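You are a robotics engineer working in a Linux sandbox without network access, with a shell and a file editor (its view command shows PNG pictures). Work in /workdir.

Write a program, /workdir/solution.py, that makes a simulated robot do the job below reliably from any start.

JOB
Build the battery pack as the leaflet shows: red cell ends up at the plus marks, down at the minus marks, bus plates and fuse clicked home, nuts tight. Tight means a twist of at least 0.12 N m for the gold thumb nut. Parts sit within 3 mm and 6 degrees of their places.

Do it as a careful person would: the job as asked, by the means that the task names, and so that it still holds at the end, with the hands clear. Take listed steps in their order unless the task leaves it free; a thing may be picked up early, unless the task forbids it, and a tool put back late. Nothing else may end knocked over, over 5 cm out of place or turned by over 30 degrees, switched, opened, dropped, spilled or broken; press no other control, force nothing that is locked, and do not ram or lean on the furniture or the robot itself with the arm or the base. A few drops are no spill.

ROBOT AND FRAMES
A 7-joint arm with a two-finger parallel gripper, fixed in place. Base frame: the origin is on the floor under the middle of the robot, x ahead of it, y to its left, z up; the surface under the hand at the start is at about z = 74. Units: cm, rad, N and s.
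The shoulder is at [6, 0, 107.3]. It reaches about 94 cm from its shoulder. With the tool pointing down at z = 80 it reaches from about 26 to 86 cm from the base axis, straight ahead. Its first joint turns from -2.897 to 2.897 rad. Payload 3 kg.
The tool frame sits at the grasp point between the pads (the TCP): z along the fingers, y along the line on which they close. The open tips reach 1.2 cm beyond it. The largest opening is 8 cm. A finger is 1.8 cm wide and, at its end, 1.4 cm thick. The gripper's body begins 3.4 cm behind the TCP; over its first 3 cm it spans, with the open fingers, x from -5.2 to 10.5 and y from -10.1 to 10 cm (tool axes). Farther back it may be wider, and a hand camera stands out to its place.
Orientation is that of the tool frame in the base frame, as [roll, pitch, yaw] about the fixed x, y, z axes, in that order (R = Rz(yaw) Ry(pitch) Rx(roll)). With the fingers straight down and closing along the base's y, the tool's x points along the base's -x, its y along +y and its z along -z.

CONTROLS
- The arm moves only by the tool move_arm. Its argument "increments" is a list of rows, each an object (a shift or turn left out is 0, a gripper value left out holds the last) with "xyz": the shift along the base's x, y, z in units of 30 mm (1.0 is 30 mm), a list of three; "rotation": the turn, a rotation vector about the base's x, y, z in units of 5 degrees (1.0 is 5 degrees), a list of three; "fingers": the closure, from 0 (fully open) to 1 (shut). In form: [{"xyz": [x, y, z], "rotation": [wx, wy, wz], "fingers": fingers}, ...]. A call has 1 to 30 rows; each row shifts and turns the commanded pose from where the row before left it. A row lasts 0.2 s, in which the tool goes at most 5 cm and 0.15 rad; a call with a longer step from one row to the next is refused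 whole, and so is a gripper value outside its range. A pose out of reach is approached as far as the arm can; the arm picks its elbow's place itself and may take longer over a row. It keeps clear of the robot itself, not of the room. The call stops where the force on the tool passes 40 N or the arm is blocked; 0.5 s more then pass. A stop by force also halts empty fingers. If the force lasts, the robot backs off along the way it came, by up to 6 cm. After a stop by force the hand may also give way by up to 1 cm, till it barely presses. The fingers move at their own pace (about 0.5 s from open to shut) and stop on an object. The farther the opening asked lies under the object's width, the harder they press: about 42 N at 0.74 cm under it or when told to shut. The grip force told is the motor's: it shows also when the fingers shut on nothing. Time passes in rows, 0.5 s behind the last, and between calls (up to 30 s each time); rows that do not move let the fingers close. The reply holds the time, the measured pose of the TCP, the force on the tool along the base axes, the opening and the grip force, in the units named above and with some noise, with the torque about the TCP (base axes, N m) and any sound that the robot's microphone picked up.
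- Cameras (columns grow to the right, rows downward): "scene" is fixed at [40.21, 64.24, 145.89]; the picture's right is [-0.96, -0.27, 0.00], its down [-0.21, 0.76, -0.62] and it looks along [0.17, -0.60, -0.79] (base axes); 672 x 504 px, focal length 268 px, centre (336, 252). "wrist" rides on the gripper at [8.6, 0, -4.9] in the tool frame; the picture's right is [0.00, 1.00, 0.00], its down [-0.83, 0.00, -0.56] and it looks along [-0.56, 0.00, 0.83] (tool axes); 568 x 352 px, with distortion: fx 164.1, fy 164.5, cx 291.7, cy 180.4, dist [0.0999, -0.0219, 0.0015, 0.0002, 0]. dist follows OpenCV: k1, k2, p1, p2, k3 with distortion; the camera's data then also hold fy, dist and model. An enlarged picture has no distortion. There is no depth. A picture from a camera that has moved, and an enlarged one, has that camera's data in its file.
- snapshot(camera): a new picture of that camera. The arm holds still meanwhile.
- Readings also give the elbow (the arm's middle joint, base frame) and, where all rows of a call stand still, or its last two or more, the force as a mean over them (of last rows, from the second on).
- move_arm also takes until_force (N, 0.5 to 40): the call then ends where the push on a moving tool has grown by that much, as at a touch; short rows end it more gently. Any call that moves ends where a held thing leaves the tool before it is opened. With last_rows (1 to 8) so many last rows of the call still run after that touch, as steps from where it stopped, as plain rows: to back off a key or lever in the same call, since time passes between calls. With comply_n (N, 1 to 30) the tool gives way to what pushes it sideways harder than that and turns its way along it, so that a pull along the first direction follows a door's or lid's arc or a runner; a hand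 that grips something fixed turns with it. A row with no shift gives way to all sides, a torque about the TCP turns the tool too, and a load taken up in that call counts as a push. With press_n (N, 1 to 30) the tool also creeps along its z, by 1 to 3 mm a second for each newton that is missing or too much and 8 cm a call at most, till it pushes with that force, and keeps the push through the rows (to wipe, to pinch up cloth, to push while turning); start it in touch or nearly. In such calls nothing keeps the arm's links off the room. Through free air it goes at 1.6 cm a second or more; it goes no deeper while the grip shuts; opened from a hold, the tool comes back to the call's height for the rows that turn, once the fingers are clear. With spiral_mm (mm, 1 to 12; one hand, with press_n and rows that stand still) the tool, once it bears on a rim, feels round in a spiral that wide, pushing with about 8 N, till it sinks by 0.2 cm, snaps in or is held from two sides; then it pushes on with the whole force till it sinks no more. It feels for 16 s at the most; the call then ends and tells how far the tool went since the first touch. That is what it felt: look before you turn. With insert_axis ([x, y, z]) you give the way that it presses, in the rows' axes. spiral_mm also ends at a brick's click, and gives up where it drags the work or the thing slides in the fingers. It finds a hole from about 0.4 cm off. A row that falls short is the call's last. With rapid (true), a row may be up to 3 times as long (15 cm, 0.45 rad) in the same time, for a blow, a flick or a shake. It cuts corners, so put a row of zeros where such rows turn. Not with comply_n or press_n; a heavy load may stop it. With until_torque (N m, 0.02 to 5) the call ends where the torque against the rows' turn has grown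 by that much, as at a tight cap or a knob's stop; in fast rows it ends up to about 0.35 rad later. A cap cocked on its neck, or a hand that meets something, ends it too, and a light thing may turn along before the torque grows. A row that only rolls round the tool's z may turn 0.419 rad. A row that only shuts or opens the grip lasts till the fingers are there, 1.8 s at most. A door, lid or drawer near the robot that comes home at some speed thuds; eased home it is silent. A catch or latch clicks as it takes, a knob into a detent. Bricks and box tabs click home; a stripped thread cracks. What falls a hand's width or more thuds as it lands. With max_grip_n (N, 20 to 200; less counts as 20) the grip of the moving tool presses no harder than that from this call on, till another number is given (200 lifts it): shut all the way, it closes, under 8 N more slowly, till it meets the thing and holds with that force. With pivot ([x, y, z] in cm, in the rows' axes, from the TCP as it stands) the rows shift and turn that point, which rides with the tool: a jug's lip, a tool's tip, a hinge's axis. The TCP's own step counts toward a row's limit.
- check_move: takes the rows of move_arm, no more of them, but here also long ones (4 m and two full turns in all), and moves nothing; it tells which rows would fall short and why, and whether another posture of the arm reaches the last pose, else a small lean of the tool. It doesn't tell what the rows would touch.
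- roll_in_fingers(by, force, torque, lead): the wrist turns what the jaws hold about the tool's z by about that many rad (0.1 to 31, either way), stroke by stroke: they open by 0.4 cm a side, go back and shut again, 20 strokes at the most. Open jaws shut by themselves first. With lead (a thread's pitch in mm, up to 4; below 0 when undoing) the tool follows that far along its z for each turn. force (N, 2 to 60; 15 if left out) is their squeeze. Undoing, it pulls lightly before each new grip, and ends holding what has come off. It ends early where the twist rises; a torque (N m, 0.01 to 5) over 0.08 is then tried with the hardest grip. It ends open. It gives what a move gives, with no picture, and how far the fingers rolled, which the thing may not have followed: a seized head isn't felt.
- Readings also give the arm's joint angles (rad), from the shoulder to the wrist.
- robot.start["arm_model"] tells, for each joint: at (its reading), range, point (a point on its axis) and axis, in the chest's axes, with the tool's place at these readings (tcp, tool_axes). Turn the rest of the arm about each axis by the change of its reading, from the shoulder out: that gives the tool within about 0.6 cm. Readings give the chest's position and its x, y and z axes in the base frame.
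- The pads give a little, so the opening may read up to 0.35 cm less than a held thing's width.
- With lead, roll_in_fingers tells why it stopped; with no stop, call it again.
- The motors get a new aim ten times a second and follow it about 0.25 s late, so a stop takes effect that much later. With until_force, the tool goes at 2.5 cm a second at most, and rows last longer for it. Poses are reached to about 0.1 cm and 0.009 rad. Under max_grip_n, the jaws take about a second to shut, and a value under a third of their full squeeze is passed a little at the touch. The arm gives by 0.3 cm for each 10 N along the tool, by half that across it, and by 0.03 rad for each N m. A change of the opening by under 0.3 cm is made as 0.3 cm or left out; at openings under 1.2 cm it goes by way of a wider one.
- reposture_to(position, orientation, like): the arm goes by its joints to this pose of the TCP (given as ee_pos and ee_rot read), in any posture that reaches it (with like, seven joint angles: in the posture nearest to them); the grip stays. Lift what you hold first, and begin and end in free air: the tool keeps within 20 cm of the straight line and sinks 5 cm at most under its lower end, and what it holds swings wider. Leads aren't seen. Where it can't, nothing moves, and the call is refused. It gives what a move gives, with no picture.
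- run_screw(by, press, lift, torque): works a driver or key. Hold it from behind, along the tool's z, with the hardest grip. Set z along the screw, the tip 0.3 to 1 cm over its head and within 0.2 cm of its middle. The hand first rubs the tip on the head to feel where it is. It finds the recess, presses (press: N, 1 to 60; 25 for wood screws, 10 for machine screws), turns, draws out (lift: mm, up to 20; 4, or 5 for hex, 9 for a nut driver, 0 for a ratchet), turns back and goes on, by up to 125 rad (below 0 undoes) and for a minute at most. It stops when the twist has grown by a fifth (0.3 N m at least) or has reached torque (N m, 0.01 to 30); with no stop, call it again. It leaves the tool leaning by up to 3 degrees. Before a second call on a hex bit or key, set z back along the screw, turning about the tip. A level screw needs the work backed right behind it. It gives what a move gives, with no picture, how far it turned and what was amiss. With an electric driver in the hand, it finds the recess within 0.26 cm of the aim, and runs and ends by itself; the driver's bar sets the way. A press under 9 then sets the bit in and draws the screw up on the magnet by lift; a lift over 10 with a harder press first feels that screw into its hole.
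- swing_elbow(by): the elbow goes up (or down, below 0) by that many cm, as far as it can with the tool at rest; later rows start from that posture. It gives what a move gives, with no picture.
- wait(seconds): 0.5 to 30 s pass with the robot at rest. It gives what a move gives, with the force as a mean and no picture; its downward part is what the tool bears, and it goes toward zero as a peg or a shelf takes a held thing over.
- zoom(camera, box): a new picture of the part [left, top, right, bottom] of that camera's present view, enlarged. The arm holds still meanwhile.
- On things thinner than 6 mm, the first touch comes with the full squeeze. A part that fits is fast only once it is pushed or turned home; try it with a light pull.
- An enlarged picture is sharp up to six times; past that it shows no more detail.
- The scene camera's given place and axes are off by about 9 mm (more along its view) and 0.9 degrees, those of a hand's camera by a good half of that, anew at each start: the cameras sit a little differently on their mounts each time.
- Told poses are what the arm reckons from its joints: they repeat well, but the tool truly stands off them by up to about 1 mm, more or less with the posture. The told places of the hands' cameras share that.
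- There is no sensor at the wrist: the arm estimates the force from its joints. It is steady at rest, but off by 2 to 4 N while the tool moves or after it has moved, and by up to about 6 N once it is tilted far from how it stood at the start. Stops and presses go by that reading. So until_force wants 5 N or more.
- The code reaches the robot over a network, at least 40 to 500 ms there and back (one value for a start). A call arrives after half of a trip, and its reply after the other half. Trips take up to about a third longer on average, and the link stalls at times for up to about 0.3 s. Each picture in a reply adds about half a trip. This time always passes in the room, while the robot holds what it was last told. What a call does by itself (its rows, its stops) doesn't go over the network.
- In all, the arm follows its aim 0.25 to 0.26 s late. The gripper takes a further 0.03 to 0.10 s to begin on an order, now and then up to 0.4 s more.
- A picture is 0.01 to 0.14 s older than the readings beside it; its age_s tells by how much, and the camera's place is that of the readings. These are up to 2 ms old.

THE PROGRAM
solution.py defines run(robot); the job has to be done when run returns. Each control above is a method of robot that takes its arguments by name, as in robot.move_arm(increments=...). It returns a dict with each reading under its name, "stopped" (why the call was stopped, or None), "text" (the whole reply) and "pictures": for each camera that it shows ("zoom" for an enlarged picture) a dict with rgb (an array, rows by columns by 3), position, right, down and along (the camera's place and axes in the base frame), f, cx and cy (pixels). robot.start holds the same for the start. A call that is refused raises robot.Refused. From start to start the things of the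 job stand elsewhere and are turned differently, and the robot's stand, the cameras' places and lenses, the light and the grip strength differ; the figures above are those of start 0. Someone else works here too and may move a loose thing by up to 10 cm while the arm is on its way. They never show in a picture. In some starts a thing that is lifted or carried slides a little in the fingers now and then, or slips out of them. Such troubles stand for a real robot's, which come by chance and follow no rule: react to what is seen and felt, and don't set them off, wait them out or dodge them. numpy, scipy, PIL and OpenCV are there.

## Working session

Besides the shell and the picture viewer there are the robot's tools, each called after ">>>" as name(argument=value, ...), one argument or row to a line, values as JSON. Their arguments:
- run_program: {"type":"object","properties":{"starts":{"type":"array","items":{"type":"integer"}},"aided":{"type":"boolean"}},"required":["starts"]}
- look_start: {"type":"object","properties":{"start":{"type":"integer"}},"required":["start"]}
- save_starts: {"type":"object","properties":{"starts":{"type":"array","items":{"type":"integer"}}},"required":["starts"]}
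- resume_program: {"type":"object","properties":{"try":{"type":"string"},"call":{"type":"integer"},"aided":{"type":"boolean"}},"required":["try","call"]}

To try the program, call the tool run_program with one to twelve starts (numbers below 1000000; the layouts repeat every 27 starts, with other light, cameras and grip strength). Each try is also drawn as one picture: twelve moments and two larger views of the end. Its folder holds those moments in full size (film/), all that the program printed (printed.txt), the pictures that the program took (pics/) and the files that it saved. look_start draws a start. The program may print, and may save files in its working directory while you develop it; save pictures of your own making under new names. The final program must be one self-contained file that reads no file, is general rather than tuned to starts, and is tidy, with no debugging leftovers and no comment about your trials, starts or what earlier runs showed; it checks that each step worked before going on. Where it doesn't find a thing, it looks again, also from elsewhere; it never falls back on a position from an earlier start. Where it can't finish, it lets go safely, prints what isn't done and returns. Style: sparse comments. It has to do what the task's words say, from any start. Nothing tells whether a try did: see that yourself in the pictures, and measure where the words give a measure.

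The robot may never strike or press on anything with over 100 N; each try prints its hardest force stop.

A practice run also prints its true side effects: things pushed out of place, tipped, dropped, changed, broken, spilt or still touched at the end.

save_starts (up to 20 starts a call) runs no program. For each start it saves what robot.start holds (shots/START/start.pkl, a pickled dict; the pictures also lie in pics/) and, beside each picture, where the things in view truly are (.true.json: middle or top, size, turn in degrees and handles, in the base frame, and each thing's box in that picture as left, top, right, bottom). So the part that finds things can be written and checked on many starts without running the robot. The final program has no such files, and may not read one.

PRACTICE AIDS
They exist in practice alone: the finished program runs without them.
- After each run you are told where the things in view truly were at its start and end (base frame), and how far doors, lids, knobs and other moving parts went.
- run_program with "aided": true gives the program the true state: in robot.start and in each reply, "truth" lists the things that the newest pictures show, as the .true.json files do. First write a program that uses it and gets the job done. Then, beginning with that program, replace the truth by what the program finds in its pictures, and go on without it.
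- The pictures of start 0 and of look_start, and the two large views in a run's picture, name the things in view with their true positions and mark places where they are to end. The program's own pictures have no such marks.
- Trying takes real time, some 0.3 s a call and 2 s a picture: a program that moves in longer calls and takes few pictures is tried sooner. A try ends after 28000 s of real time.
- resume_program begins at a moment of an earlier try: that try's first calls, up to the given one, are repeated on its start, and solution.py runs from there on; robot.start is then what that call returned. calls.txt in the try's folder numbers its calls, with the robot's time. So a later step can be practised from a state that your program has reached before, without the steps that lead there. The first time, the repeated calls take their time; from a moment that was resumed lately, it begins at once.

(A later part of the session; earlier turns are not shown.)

```bash
cd /workdir && ls && wc -l src/*.py && cat src/f_job.py
```

```text
base.py
build.sh
dev
log.txt
mont.py
pics
runs
shots
solution.py
src
start0
summ.py
table.txt
  124 src/a_geom.py
  173 src/b_parts.py
  426 src/c_vision.py
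  259 src/d_plan.py
  130 src/e_arm.py
  732 src/f_job.py
 1844 total


# ---------------------------------------------------------------- the job

SEARCH_BOX, SURVEY_BOX = (100, 0, 480, 235), (112, 4, 472, 226)
STOCK = {CELL: 8, SPACER: 1, PLATE: 2, LID: 1, NUT: 2, FUSE: 1}
# The heights at which a part may land on the pack, by what went in last.
DECKS = {HOLDER: (RIM_Z,), CELL: (RIM_Z, 7.9), SPACER: (7.9,), PLATE: (8.1,), LID: (9.58, FUSE_Z), NUT: (9.58, FUSE_Z)}


@dataclass(eq=False)
class Slot:
    """A place in the pack, in the holder's frame."""
    name: str
    shape: Shape
    T: np.ndarray
    entry: float            # how far above its seat the part first meets the pack
    tried: bool = False
    clicks: int = 0         # those heard before the part went in
    tight: bool = False
    done: bool = False


def slots():
    """The places of the pack in the leaflet's order."""
    result = []
    for red_up in (True, False):
        for x, y in product(COLUMNS[not red_up::2], (1.25, -1.25)):
            T = shift(x, y, CELL_Z + 3.5) @ spin(x=0 if red_up else PI)
            result.append(Slot(f"red-{'up' if red_up else 'down'} cell at ({x}, {y})", CELL, T, RIM_Z - CELL_Z))
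    result.append(Slot("spacer", SPACER, shift(z=SPACER_Z), POST_Z - SPACER_Z))
    result += [Slot(f"bus plate {k + 1}", PLATE, shift(x, 0, PLATE_Z), 0.6) for k, x in enumerate(PEGS)]
    result.append(Slot("lid", LID, shift(z=LID_Z), POST_Z - LID_Z))
    result += [Slot(f"nut {k + 1}", NUT, shift(x, 0, NUT_Z), POST_Z - NUT_Z) for k, x in enumerate(POSTS)]
    result.append(Slot("fuse", FUSE, shift(SOCKET, 0, FUSE_Z), 1.25))
    return result


def faces(thing, T):
    """Whether a thing stands the same way up as the pose."""
    return thing.T[:3, 2] @ T[:3, 2] > 0.8


class Job:
    def __init__(self, robot):
        self.arm = Arm(robot)
        self.lens = robot.start["pictures"]["wrist"]
        self.mount = np.eye(4)
        self.wood = None
        self.holder = None
        self.slots = slots()
        self.fixtures, self.loose = [], []
        self.spots = []
        self.held = None        # the shape and grasp of what is in the fingers
        self.stale = True

    # -- what is known

    @property
    def bench(self):
        return self.holder.T[2, 3]

    def seat(self, slot):
        return self.holder.T @ slot.T

    def pack(self):
        return [self.holder] + [Thing(s.shape, self.seat(s)) for s in self.slots if s.done]

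    def things(self, without=None):
        return [t for t in self.pack() + self.fixtures + self.loose if t is not without]

    def neighbours(self, thing):
        return [t for t in self.things(thing) if t.shape.colours and apart(t.T, thing.T) < 22]

    def room(self, without=None):
        return Room(self.holder.T[:3, 3], self.things(without))

    def hand(self):
        return fingers(self.arm.T, self.arm.opening)

    def in_hand(self):
        shape, grasp = self.held
        return Thing(shape, self.arm.T @ grasp.held)

    # -- moving about

    def route(self, start, goal, room, held):
        load = np.zeros((0, 3))
        if held:
            load = place(held[1].held, np.vstack([skin(s, 0.7) for s in held[0].solids]))
        return room.route(start, goal, self.arm.opening, load)

    def travel(self, goal, room=None):
        room = room or self.room()
        route = self.route(self.arm.T, goal, room, self.held)
        if route and not self.arm.reaches(route):
            self.arm.straighten()
            route = self.route(self.arm.T, goal, room, self.held)
        if route is None:
            raise Setback("no free way for the hand")
        self.arm.travel(route, 3.0 if self.held else 4.0)

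    # -- looking

    def view(self, box):
        view = View(self.arm.picture(box), self.wood, self.mount)
        view.explain(self.hand())
        return view

    def zoom(self, points, pad):
        """An enlarged picture of some points and what is round them."""
        q = place(inv(self.arm.T @ CAMERA @ self.mount), points)
        q = (q[:, None] + level(ring(0, 0, pad, 8), 0)).reshape(-1, 3)
        xy = q[:, :2] / np.maximum(q[:, 2:], 1)
        r2 = np.minimum((xy ** 2).sum(1, keepdims=True), 2.5)
        k1, k2 = self.lens["dist"][:2]
        uv = xy * (1 + k1 * r2 + k2 * r2 ** 2) * self.lens["f"] + (self.lens["cx"], self.lens["cy"])
        size = np.array(self.lens["rgb"].shape[1::-1])
        half = size * np.clip((np.ptp(uv, axis=0) / size).max(), 1 / 5, 0.75) / 2
        middle = np.clip((uv.min(0) + uv.max(0)) / 2, half, size - half)
        return self.view(np.r_[middle - half, middle + half])

    def look_at(self, thing, like, others, distance):
        """Goes to a pose, turned much like a given one, with a clear view of a thing."""
        room = self.room()
        points = thing.middle + 0.8 * (thing.corners - thing.middle)
        points = points[points[:, 2] > thing.middle[2] - 0.5]
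        options = []
        for yaw, lean, far in product(np.arange(12) * PI / 6, (0, -0.3, -0.55, 0.3), (distance, distance + 5)):
            T = tool(thing.middle, heading(-like[:2, 0]) + yaw, lean) @ shift(0.8, 0, -far)
            eye = place(T, CAMERA[:3, 3])
            steep = np.arctan2(norm((eye - thing.middle)[:2]), eye[2] - thing.middle[2])
            cost = strain(T) + norm(rotvec(T @ inv(like))) + 12 * max(0.4 - steep, 0) + 0.1 * far
            if cost < np.inf:
                options.append((cost, T, eye))
        best = (np.inf, None)
        for cost, T, eye in sorted(options, key=lambda o: o[0]):
            if cost < best[0] and room.cost(T, 8, 8) < np.inf:
                best = min(best, (cost + 8 * hidden(points, eye, others, 0.1).mean(), T), key=lambda b: b[0])
        if best[1] is None:
            raise Setback(f"no place to look at the {thing.shape.name} from")
        self.travel(best[1], room)
        return self.zoom(thing.corners, 1.5)

    def find_holder(self):
        """Sweeps the bench for the holder, then calibrates the camera on it."""
        arm = self.arm
        scene = arm.robot.start["pictures"]["scene"]
        ahead = scene["position"] + scene["along"] * (BENCH_Z - scene["position"][2]) / scene["along"][2]
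        first = heading(ahead[:2] - SHOULDER[:2])
        for radius, turn in product((46, 58, 52), (0, 0.6, -0.6, 1.2, -1.2, 1.8, -1.8)):
            try:
                if abs(first + turn) < 2 and self.spot_holder(from_polar((radius, first + turn, HIGH, 0, 0, 0))):
                    return True
            except Setback as setback:
                print(setback)
                arm.straighten()
        return False

    def spot_holder(self, T):
        self.arm.grip(8)
        self.glide(T)
        picture = self.arm.picture(SEARCH_BOX)
        self.wood = wood_colour(picture["rgb"])
        if self.wood is None:
            return False
        self.holder = find_holder(View(picture, self.wood, self.mount), BENCH_Z)
        return self.holder is not None and self.calibrate()

    def glide(self, goal):
        """A move well above the bench."""
        a, b = to_polar(self.arm.T), to_polar(goal)
        across = [from_polar(np.r_[p[:2], max(a[2], b[2]), p[3:]]) for p in np.linspace(a, b, 12)]
        self.arm.travel([self.arm.T, *across, goal], 4.0)

    def calibrate(self):
        views = []
        ahead = heading(self.holder.T[:2, 3] - SHOULDER[:2])
        for turn, side in ((0, 7), (0, -7), (-1.4, 0), (1.57, 0), (3.0, 0)):
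            T = tool(self.holder.T[:3, 3] + 19 * UP, ahead + turn) @ shift(y=side)
            self.glide(T)
            views.append(self.zoom(place(self.holder.T, level(rect(0, 0, 7, 2.7), 4)), 3.5))
        result = calibrate(self.holder, views)
        if result is None:
            return False
        mount, holder, jig = result
        red = plus_columns(holder, views) > 0.3
        if red[1]:
            holder.T, red = holder.T @ spin(z=PI), red[::-1]
        if list(red) != [True, False, True, False]:
            return False
        self.mount, self.holder, self.fixtures = mount, holder, [jig]
        self.wood = np.median([w for w in (self.wood, *(v.wood for v in views)) if w is not None], axis=0)
        self.touch_post()
        return True

    def touch_post(self):
        """Ties the heights that the camera sees to those that the fingers feel."""
        arm = self.arm
        tip = place(self.holder.T, (POSTS[0], 0, POST_Z))
        arm.grip(0)
        self.glide(tool(tip + (TIP + 2) * UP, heading(tip[:2] - SHOULDER[:2])) @ shift(y=0.5))
        if arm.lower(tip[2] + TIP - 1.5, 6, 0.15):
            error = arm.T[2, 3] + 0.03 - TIP - tip[2]
            DEBUG("touch", error)
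            self.mount = inv(CAMERA) @ shift(z=-error) @ CAMERA @ self.mount
            for thing in (self.holder, *self.fixtures):
                thing.T = shift(z=error) @ thing.T
        arm.rise(4)

    def survey(self, wide=False):
        """Finds all that is not yet in the pack."""
        centre = self.holder.T[:3, 3]
        ahead = self.holder.T[:3, 1] * np.sign(self.holder.T[:2, 1] @ (centre - SHOULDER)[:2])
        frame = pose(centre, (0, 0, heading(ahead)))
        sides = (-45, -27, -9, 9, 27, 45) if wide else (-27, -9, 9, 27)
        if self.arm.twisted:
            self.arm.straighten()
        self.arm.grip(8)
        views = []
        for k, u in enumerate((-15, -3, 9)):
            for v in sides[::(-1) ** k]:
                for back in range(0, 30, 3):
                    T = tool(place(frame, (u - back, v, 23 + 2 * wide)), heading(ahead) + 0.3 * wide)
                    if strain(T) < np.inf:
                        self.travel(T)
                        views.append(self.view(SURVEY_BOX))
                        break
        self.read_survey(views, frame, wide)

    def read_survey(self, views, frame, wide):
        ahead = frame[:3, 0]
        grid = bench_grid(frame, (-28, 36), (-58, 58) if wide else (-44, 44), 0.35)
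        bare = np.uint8(sum(v.colours(grid) == WOOD for v in views) > 1)
        shut = np.zeros(grid.shape[:2], np.uint8)
        blobs = backdrop(views, grid, ahead)
        self.fixtures = [t for t in self.fixtures if t.shape in (JIG, TRAY, STAND) or not blobs]
        for blob in blobs:
            foot = cv2.convexHull(grid[blob][:, :2].astype(np.float32))[:, 0]
            top = [level(foot + 15 * ahead[:2] + s * frame[:2, 1], self.bench + 30) for s in (-3, 3)]
            wall = Solid(np.vstack([level(foot, self.bench), level(foot, self.bench + 1), *top]))
            self.fixtures.append(Thing(Shape("leaflet", [wall], [], []), np.eye(4)))
            shut |= cv2.dilate(np.uint8(blob), np.ones((5, 5)))
        self.loose = []
        for thing, view in product(self.things(), views):
            if thing.shape.colours:
                view.explain(thing, thing.shape.colours + [RED] * (thing is self.holder))
        for group in ((TRAY,), (CELL,), (LID,), (PLATE, FUSE), (SPACER,), (STAND,), (NUT,), (FUSE,)):
            self.seek(group, views, [grid], shut > 0)
        deck = bench_grid(self.holder.T, (-7, 7), (-3.5, 3.5), 0.35)
        self.seek(STOCK, views, [deck + (height - 0.4) * UP for height in DECKS[self.pack()[-1].shape]])
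        clear = cv2.distanceTransform(np.pad(bare, 1), cv2.DIST_L2, 5)[1:-1, 1:-1] * 0.35
        self.spots = [(grid[i, j], clear[i, j]) for i, j in np.argwhere(clear > 3.5) if i % 9 == 0 and j % 9 == 0]
        self.stale = False
        DEBUG("survey", self, views)

    def missing(self, shape):
        return STOCK.get(shape, 1) - sum(t.shape is shape for t in self.things())

    def seek(self, shapes, views, grids, shut=None):
        known = [t for t in self.things() if t.shape.colours]
        for thing in detect({shape: self.missing(shape) for shape in shapes}, views, grids, known, shut):
            (self.loose if thing.shape in STOCK else self.fixtures).append(thing)

    def relook(self, thing, like):
        """Checks from close by that a loose thing is where it was, and refines its pose."""
        self.arm.grip(8)
        others = self.neighbours(thing)
        view = self.look_at(thing, like, others, 9 + 0.8 * thing.shape.radius)
        for other in others:
            view.explain(other, other.shape.colours)
        others.append(self.hand())
        guesses = [colour_search(thing, [view], (0.8, 0.8, 0, 0, 0, 0.15)), thing]
        if thing.shape is NUT:
            grid = bench_grid(shift(*thing.middle[:2], self.bench), (-3, 3), (-3, 3), 0.2)
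            guesses += [t for t, _ in candidates(NUT, [view], grid, 1, others)]

        def refit(guess):
            return refine(guess, [view], resting_spread(guess), others, reaches=(12, 8, 6, 4, 3, 2))

        jitter = np.sign(resting_spread(thing)) * (0.5, 0.5, 0, 0, 0, 0.1)
        fitted, support = retried(max(map(refit, guesses), key=support_of), 0.72, pose(thing.middle), jitter, refit)
        DEBUG("relook", view, fitted, support, colour_merit(fitted, [view]), thing, others)
        if support < 0.45 or colour_merit(fitted, [view]) <= 0:
            raise Setback(f"the {thing.shape.name} is no longer where it was seen")
        thing.T = fitted.T

    def still_there(self, thing):
        """A last look at a thing from just above it."""
        view = self.zoom(thing.corners, 0.7)
        others = [self.hand()] + self.neighbours(thing)
        if len(view.edge_samples(thing, others)) < 25:
            return True
        fitted, support = refine(thing, [view], resting_spread(thing), others, reaches=(16, 10, 6, 4, 3, 2))
        DEBUG("near", view, fitted, support, colours_agree(thing, view, others), thing, others)
        return apart(fitted.T, thing.T) < 0.4 and support > 0.35 and (support > 0.5 or colours_agree(thing, view, others))

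    def measure_held(self):
        """Finds how the part really sits in the fingers."""
        shape, grasp = self.held
        T, thing = self.arm.T, self.in_hand()
        if abs(self.arm.opening - grasp.width + 0.08) > 0.4:
            raise Setback(f"the {shape.name} is not properly in the fingers")
        view = self.zoom(thing.corners, 0.7)
        others = [self.hand()] + self.neighbours(thing)
        points, colours = probes_of(thing)
        shown = (colours != AROUND) & (view.colours(points) != KNOWN) & ~hidden(points, view.eye, others[1:], 0.1)
        # A part that slides does so downward, or it swings about the line between the pads.
        frame = pose(T[:3, 3], (0, 0, heading(T[:2, 1]) - PI / 2))
        guesses = [thing]
        for reach in (0, 0.6) if shown.any() else ():
            step = hunt(lambda P, s: EVIDENCE[colours[shown], view.colours(P)].sum(1) - 3 * abs(s).sum(1),
                        points[shown], frame, (reach, 0, 0.9, 0, 0.35, 0))
            guesses.append(Thing(shape, moved(thing.T, frame, step)))
        wide, fits = (20, 14, 9, 6, 4, 3, 2), []
< truncated lines 337-431 >
... (0 if upright and round_ else 0.7 * (k % 3 > 0)))
                 for (cost, spot), k, tip in product(self.open_spots(thing), range(12), tips)]
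        if upright:
            return goals
        # A thing on its side will be fetched with the fingers leaning steeply toward its foot.
        room, sign = self.room(thing), -1 if wanted[2, 2] < -0.5 else 1
        result = []
        for T, cost in goals:
            fetch = tool((*place(T, (0, 0, 1.4 * sign))[:2], self.bench + 1.75), heading(sign * T[:2, 2]), 0.82)
            cost += 2 * room.cost(fetch, 2.1, 4.2)
            result += [(rolled, cost) for rolled in turned(T, thing.shape.fold) if cost < np.inf]
        return result

    def choose(self, thing, goals, room, limit):
        """The best grasp (of those that cost less than the limit) and landing that the arm can really reach."""
        choices = [grasp for grasp in grasps(thing, room) if grasp.cost < limit]
        for cost, grasp, T, goal in plans(choices, goals, room)[:8]:
            there = self.route(self.arm.T, grasp.T, room, None)
            onward = self.route(grasp.T, T, room, (thing.shape, grasp))
            if there and onward and self.arm.reaches(there) and self.arm.reaches(there[:-2:6] + there[-2:] + onward[1:]):
                return cost, grasp, T, goal
        return None

    def pick(self, thing, goals, limit=np.inf):
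        """Picks a thing up for one of the goals; returns that goal."""
        arm, room = self.arm, self.room(thing)
        if arm.twisted:
            arm.straighten()
        plan = self.choose(thing, goals, room, limit)
        for _ in range(2):
            if plan:
                self.relook(thing, plan[1].T)
                plan = self.choose(thing, goals, room, limit + 1)
            if plan is None:
                return None
            _, grasp, _, goal = plan
            DEBUG("plan", thing, plan)
            near = shift(z=max(thing.corners[:, 2].max() - grasp.T[2, 3] + TIP + 0.3, 0) + 0.7) @ grasp.T
            arm.grip(grasp.opening)
            self.travel(near, room)
            arm.settle(near, 0.1)
            if self.still_there(thing):
                break
            arm.rise(3)
        else:
            raise Setback(f"the {thing.shape.name} is not between the fingers")
        if not arm.descend(grasp.T[2, 3]):
            raise Setback(f"the fingers met something above the {thing.shape.name}")
        if arm.state["stopped"]:
            arm.rise(0.1)
        now = arm.T
        arm.grip(0)
        self.loose.remove(thing)
        if not grasp.width - 0.5 < arm.opening < grasp.span + 0.3:
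            arm.grip(grasp.opening)
            raise Setback(f"the fingers did not close on the {thing.shape.name}")
        if arm.opening > grasp.width + 0.2:
            grasp.width, grasp.held = arm.opening + 0.08, inv(grasp.T) @ thing.T
        grasp.held = inv(grasp.T) @ shift(z=grasp.T[2, 3] - now[2, 3]) @ grasp.T @ grasp.held
        self.held = thing.shape, grasp
        arm.rise(2.2, 0.8)
        self.measure_held()
        return goal

    def line_up(self, goal, height, room):
        """Brings the held part to a height over its goal, and corrects for how it sits."""
        arm, (shape, grasp) = self.arm, self.held
        hover = max(height + 0.8, np.ptp(place(goal, shape.corners)[:, 2]) + 0.8)
        T = goal @ inv(grasp.held)
        for _ in range(3):
            self.travel(shift(z=hover) @ T, room)
            before = self.in_hand().corners
            if not self.measure_held():
                raise Setback(f"can't make out the {shape.name} in the fingers")
            T = goal @ inv(grasp.held)
            if room.cost(shift(z=height) @ T, grasp.width, grasp.width) == np.inf:
                raise Setback(f"the {shape.name} has turned too far in the fingers")
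            if abs(self.in_hand().corners - before).max() < 0.5:
                break
        arm.settle(shift(z=hover) @ T, 0.1)
        if not arm.descend(T[2, 3] + height):
            raise Setback(f"something is in the way of the {shape.name}")
        arm.settle(shift(z=height) @ T)
        return T

    def let_go(self, rise=3.0):
        self.arm.grip(self.held[1].width + RELEASE)
        self.held = None
        self.arm.rise(rise, 1.2)

    def put_down(self, goal):
        shape, room = self.held[0], self.room()
        T = self.line_up(goal, 1.0, room)
        if not self.arm.lower(T[2, 3] - 0.5, 6, 0.25) or self.arm.T[2, 3] > T[2, 3] + 0.6:
            raise Setback(f"the {shape.name} did not come to rest as expected")
        self.arm.rise(0.05)
        thing = Thing(shape, goal)
        self.let_go(max(thing.corners[:, 2].max() - T[2, 3], 0) + 2.5)
        self.loose.append(thing)
        self.stale |= shape is NUT

    def move_aside(self, thing, wanted):
        """Puts a thing on bare bench: the wanted way up if it can, else as it is or on its side."""
        rests = sorted(thing.shape.rests, key=lambda rest: abs(rest[2, 2] - wanted[2, 2]))
        for rest in rests[:2]:
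            goal = self.pick(thing, self.resting_places(thing, rest, wanted))
            if goal is not None:
                self.put_down(goal)
                return True
        return False

    def blockers(self, thing):
        """The fewest loose things that stand in the way of grasping a thing."""
        centre = self.holder.T[:3, 3]
        rooms = [(t, Room(centre, [t])) for t in self.neighbours(thing) if t in self.loose]
        options = [(grasp.cost, [t for t, room in rooms if room.cost(grasp.T, grasp.width, grasp.opening) == np.inf])
                   for grasp in grasps(thing, Room(centre, self.pack() + self.fixtures))[:40]]
        return min(options, key=lambda o: o[0] + 3 * len(o[1]), default=(0, []))[1]

    def free(self, thing, wanted, depth=2):
        """Moves a thing aside, or else one that is in the way of it."""
        return self.move_aside(thing, wanted) or depth and any(self.free(t, t.T, depth - 1) for t in self.blockers(thing))

    def insert(self, slot, goal):
        """Lowers the held part into its place; feels for the way in where it meets a rim."""
        arm = self.arm
        short = goal[2, 3] - self.seat(slot)[2, 3]
        enough = {CELL: slot.entry - 0.6, PLATE: 0.3, NUT: 0.68, FUSE: 0.8}.get(slot.shape, 0.35)
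        slot.tried, slot.clicks = True, arm.clicks
        for _ in range(4):
            T = self.line_up(goal, slot.entry - short + 0.6, self.room())
            seat = T[2, 3] - short
            arm.lower(T[2, 3] if short and slot.shape is not NUT else seat - 0.4, 8, 0.25)
            if arm.T[2, 3] - seat > enough:
                DEBUG("blocked", arm.T[2, 3] - seat)
                arm.feel(10, 3)
                if arm.T[2, 3] - seat > enough:
                    arm.lower(T[2, 3], 12, 0.25)
            least = 0.25 if slot.shape is FUSE and not self.fast(slot) else -0.5
            if least < arm.T[2, 3] - seat <= enough and apart(arm.T, T) < 0.5:
                break
            arm.rise(seat + slot.entry + 0.6 - arm.T[2, 3], 1.0)
        else:
            raise Setback(f"the {slot.shape.name} does not go in")
        DEBUG("in", arm.T[2, 3] - seat)
        if slot.shape is NUT:
            return self.tighten(slot)
        if slot.shape in (PLATE, FUSE) and not short:
            arm.lower(seat - 2, 27, 0.1)
            DEBUG("pressed", arm.T[2, 3] - seat)
            arm.rise(0.05)
        self.let_go()

    def over(self, slot, height):
        """The best upright pose of the hand over a slot."""
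        room, seat = self.room(), self.seat(slot)
        poses = [tool(seat[:3, 3] + height * UP, heading(seat[:2, 0]) + k * PI / 2) for k in range(4)]
        return min(poses, key=lambda T: room.cost(T, self.arm.opening, self.arm.opening) + abs(to_polar(T)[3] - 0.5))

    def press_home(self, slot, force):
        arm = self.arm
        top = slot.shape.corners[:, 2].max() + TIP
        T = self.over(slot, top + slot.entry + 1)
        self.travel(shift(z=1.5) @ T)
        arm.grip(0)
        arm.settle(T, 0.1)
        arm.lower(self.seat(slot)[2, 3] + top - 2.5, force if slot.shape in (PLATE, FUSE) else 15, 0.1)
        DEBUG("pressed home", arm.T[2, 3] - self.seat(slot)[2, 3] - top)
        arm.rise(3)

    def tighten(self, slot):
        arm = self.arm
        T = self.over(slot, 0.5 + 0.3 + TIP)
        if not self.held or tilt(arm.T @ DOWN) > 0.03:
            if self.held:
                self.let_go(2)
            arm.grip(3)
            self.travel(shift(z=2) @ T)
            arm.settle(shift(z=2) @ T)
            arm.lower(T[2, 3])
        self.held = None
        for _ in range(5):
            arm.call("roll_in_fingers", by=31, force=15, torque=0.2, lead=0.8)
            text = arm.state["text"]
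            if "rose to the torque" in text or "hold nothing" in text:
                break
        DEBUG("tight", arm.T[2, 3] - self.seat(slot)[2, 3] - TIP)
        arm.grip(3)
        arm.rise(3)
        slot.tight = "rose to the torque" in text

    def fast(self, slot):
        """Whether the slot's part has clicked home or is tight, if it is of a kind that must."""
        return self.arm.clicks > slot.clicks if slot.shape in (PLATE, FUSE) else slot.tight or slot.shape is not NUT

    def finish(self, slot):
        """Checks that the slot's part is in its place, and makes it fast where it is not yet."""
        for force in (23, 28, 33, None):
            part = self.inspect(slot)
            if part is None:
                return False
            height = (part.T - self.seat(slot))[2, 3]
            slot.done = height < 0.27 and self.fast(slot)
            if slot.done:
                return True
            if force and slot.shape is NUT:
                self.tighten(slot)
            elif force:
                self.press_home(slot, force)
        if slot.shape is NUT or self.arm.clicks > slot.clicks:
            raise Setback("it does not go home")
        slot.tried = False
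        self.loose.append(part)
        return True

    def fill(self, slot, attempt):
        """One go at a slot: fetches a part for it and fits it, or makes one fit to be fetched."""
        if slot.tried and self.finish(slot):
            return
        slot.tried = slot.tight = False
        if self.stale:
            self.survey()
        seat = self.seat(slot)
        if self.missing(slot.shape) and not any(t.shape is slot.shape and faces(t, seat) for t in self.loose):
            self.survey(wide=True)
        for thing in self.loose:
            if thing.shape is not slot.shape and self.on_pack(thing) and self.free(thing, np.eye(4)):
                return
        parts = sorted((t for t in self.loose if t.shape is slot.shape), key=lambda t: apart(t.T, seat))
        if not parts:
            raise Setback(f"no {slot.shape.name} in sight")
        ready = [t for t in parts if faces(t, seat) or slot.shape is not CELL]
        if self.on_pack(parts[0]):
            parts, ready = parts[:1], [t for t in ready if t is parts[0]]
        for thing in ready:
            goal = self.pick(thing, self.goals(slot), 4.5 if slot.shape is FUSE and attempt == 0 else ROUGH)
            if goal is not None:
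                self.insert(slot, goal)
                if not self.finish(slot):
                    raise Setback("it is not in its place")
                return
        for thing in ready + sorted((t for t in parts if t not in ready), key=standing):
            if self.free(thing, seat):
                return
        raise Setback(f"no way to take hold of a {slot.shape.name}")

    def on_pack(self, thing):
        return (abs(place(inv(self.holder.T), thing.middle)[:2]) < (7, 3.5)).all()

    def set_aside(self):
        """Sets what is in the fingers down on bare bench."""
        arm, thing, room = self.arm, self.in_hand(), self.room()
        arm.rise(max(self.bench + 12 - thing.corners[:, 2].min(), 0.5))
        rests = sorted(thing.shape.rests, key=lambda rest: abs(rest[2, 2] - thing.T[2, 2]))
        for rest in rests[:2]:
            for _, T, _ in landings(self.held[1], self.resting_places(thing, rest, rest), room)[:5]:
                route = self.route(arm.T, shift(z=1.5) @ T, room, self.held)
                if route and arm.reaches(route):
                    return arm.travel(route, 3.0)

    def recover(self):
        """Gets the hand empty and clear after a setback."""
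        arm = self.arm
        for step in (self.set_aside, lambda: arm.lower(self.bench)):
            if self.held and arm.opening > 0.4:
                with suppress(Setback):
                    step()
        self.stale, self.held = True, None
        with suppress(Setback):
            arm.grip(arm.opening + RELEASE)
            arm.rise(max(self.bench + 16 - arm.T[2, 3], 1))

    def cornered(self, thing):
        """Whether a part will be hard to fetch once the pack has grown."""
        k = max(k for k, slot in enumerate(self.slots) if slot.shape is thing.shape)
        pack = [self.holder] + [Thing(s.shape, self.seat(s)) for s in self.slots[:k]]
        later = [t for t in self.loose if t.shape is not CELL and t is not thing
                 and any(t.shape is s.shape for s in self.slots[k:])]
        choices = grasps(thing, Room(self.holder.T[:3, 3], pack + self.fixtures + later))
        return not choices or choices[0].cost > 6

    def make_ready(self, thing):
        """Stands up a lying cell or moves a part out of a tight corner; tells whether it moved anything."""
        if thing.shape is not CELL:
            return self.cornered(thing) and self.free(thing, thing.T)
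        red_up = sum(t.shape is CELL and t.T[2, 2] > 0.8 for t in self.loose) < 4
        return not standing(thing) and self.free(thing, spin(x=0 if red_up else PI), 2 * self.cornered(thing))

    def prepare(self):
        """Sorts the parts out while the holder is still low."""
        for _ in range(12):
            try:
                if self.stale:
                    self.survey()
                if not any(self.make_ready(thing) for thing in list(self.loose)):
                    return
            except Setback as setback:
                print(setback)
                self.recover()

    def assemble(self):
        for slot in self.slots:
            DEBUG("slot", self, slot)
            setbacks = 0
            for attempt in range(25):
                try:
                    if not slot.done and setbacks < 9:
                        self.fill(slot, attempt)
                except Setback as setback:
                    print(f"{slot.name}: {setback}")
                    setbacks += 1
                    self.recover()
            if not slot.done:
                return


def run(robot):
    job = Job(robot)
    if job.find_holder():
        job.prepare()
        job.assemble()
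    left = [slot.name for slot in job.slots if not slot.done]
    print("Not done: " + "; ".join(left) if left else "The pack is built.")
```

```bash
cd /workdir && sed -n 332,436p src/f_job.py
```

```text
            if kept[1] > max(support - 0.22, 0.55):
                fitted, support = kept
        DEBUG("held", view, fitted, support, T, grasp, others)
        if support > 0.55:
            grasp.held = inv(T) @ fitted.T
        return support > 0.55

    def view_pack(self, turn):
        """A picture of the pack from one side, and what may hide it there."""
        self.arm.grip(8)
        azimuth = heading(self.holder.T[:2, 3] - SHOULDER[:2])
        across = self.holder.T[:3, 1] * np.sign(np.cos(heading(self.holder.T[:2, 1]) - azimuth))
        self.travel(tool(place(self.holder.T, (0, 0, 19)), heading(across) + turn) @ shift(x=1.5))
        view = self.zoom(place(self.holder.T, np.vstack([level(rect(0, 0, 7, 2.7), z) for z in (2, 12)])), 0.8)
        return view, [self.hand()] + [t for t in self.loose if apart(t.T, self.holder.T) < 15]

    def inspect(self, slot):
        """Looks at the pack and updates its pose. Returns the slot's part, if it is there."""
        for turn in (0, 0.9, -0.9):
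            view, others = self.view_pack(turn)
            pack = Thing(joined(self.pack(), self.holder.T), self.holder.T)
            part = Thing(slot.shape, self.seat(slot))
            pack, support = refine(pack, [view], (0.1, 0.1, 0, 0, 0, 0.02), others + [part])
            DEBUG("pack", view, pack, support, self.holder, others)
            if support > 0.5:
                self.holder.T = pack.T
            others += self.pack()
            seat, fits = self.seat(slot), []
            if slot.shape is CELL:
                foot = pose(seat[:3, 3] - 3.5 * UP)
                fits.append(refine(Thing(CELL, seat), [view], (0.01, 0.01, 0, 0.02, 0.02, 0), others, foot, (9, 6, 4, 3, 2)))
            else:
                play = (0.01, 0.01, 0.2, 0.01, 0.01, 0.02 * (slot.shape.fold > 0))
                for height in np.arange(0, slot.entry + 0.1, 0.3):
                    fits.append(refine(Thing(slot.shape, shift(z=height) @ seat), [view], play, others))
            fits = [(t, s) for t, s in fits if apart(t.T, seat) < 0.3 and colours_agree(t, view, others)] or fits[:1]
            found, support = max(fits, key=lambda fit: fit[1] - 0.03 * (fit[0].T - seat)[2, 3])
            DEBUG("part", view, found, support, (found.T - seat)[:3, 3], others, colours_agree(found, view, others))
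            if support > 0.6 and apart(found.T, seat) < 0.3 and colours_agree(found, view, others):
                return found
        return None

    # -- handling

    def goals(self, slot):
        """Poses at which the slot's part may be let go, with their costs."""
        goals = [(T, 0) for T in turned(self.seat(slot), slot.shape.fold)]
        if slot.shape is CELL:
            goals += [(shift(z=1.85) @ T, 3) for T, _ in goals]
        if slot.shape is FUSE:
            goals += [(shift(z=0.45) @ T, 1) for T, _ in goals]
        if slot.shape is NUT:
            goals = [(shift(z=0.45) @ T, 0) for T, _ in goals]
        return goals

    def open_spots(self, thing):
        """A few places on bare bench with room for a thing and the hand, with their costs."""
        scored = []
        for spot, clear in self.spots:
            gaps = [norm((t.corners - spot)[:, :2], axis=1).min() for t in self.things(thing)]
            gap = min(clear + 2, *gaps) - thing.shape.radius * (thing.shape is not CELL)
            radius, away = (norm((spot - p)[:2]) for p in (SHOULDER, self.holder.T[:3, 3]))
            if gap > 3 and clear > thing.shape.radius:
                cost = 0.35 * max(11 - gap, 0) + 0.12 * max(abs(radius - 54) - 10, 0) + 0.12 * max(away - 28, 0)
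                scored.append((cost + 0.03 * norm(spot - thing.middle) + RANDOM.uniform(0, 0.5), spot))
        chosen = []
        for cost, spot in sorted(scored, key=lambda s: s[0]):
            if len(chosen) < 4 and all(norm(spot - other) > 10 for _, other in chosen):
                chosen.append((cost, spot))
        return chosen

    def resting_places(self, thing, rest, wanted):
        """Poses on bare bench for a thing, with their costs."""
        square = heading(self.holder.T[:2, 0])
        upright = abs(rest[2, 2]) > 0.5
        round_ = thing.shape.fold == 0
        tips = (0, -0.33, 0.33) if thing.shape is NUT else (0,)
        goals = [(pose(spot + 1.5 * abs(tip) * UP, (0, 0, square + k * PI / 6)) @ spin(y=tip) @ rest,
                  cost + 6 * abs(tip) + (0 if upright and round_ else 0.7 * (k % 3 > 0)))
                 for (cost, spot), k, tip in product(self.open_spots(thing), range(12), tips)]
        if upright:
            return goals
        # A thing on its side will be fetched with the fingers leaning steeply toward its foot.
        room, sign = self.room(thing), -1 if wanted[2, 2] < -0.5 else 1
        result = []
        for T, cost in goals:
            fetch = tool((*place(T, (0, 0, 1.4 * sign))[:2], self.bench + 1.75), heading(sign * T[:2, 2]), 0.82)
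            cost += 2 * room.cost(fetch, 2.1, 4.2)
            result += [(rolled, cost) for rolled in turned(T, thing.shape.fold) if cost < np.inf]
        return result

    def choose(self, thing, goals, room, limit):
        """The best grasp (of those that cost less than the limit) and landing that the arm can really reach."""
        choices = [grasp for grasp in grasps(thing, room) if grasp.cost < limit]
        for cost, grasp, T, goal in plans(choices, goals, room)[:8]:
            there = self.route(self.arm.T, grasp.T, room, None)
            onward = self.route(grasp.T, T, room, (thing.shape, grasp))
            if there and onward and self.arm.reaches(there) and self.arm.reaches(there[:-2:6] + there[-2:] + onward[1:]):
                return cost, grasp, T, goal
        return None

    def pick(self, thing, goals, limit=np.inf):
        """Picks a thing up for one of the goals; returns that goal."""
        arm, room = self.arm, self.room(thing)
        if arm.twisted:
```

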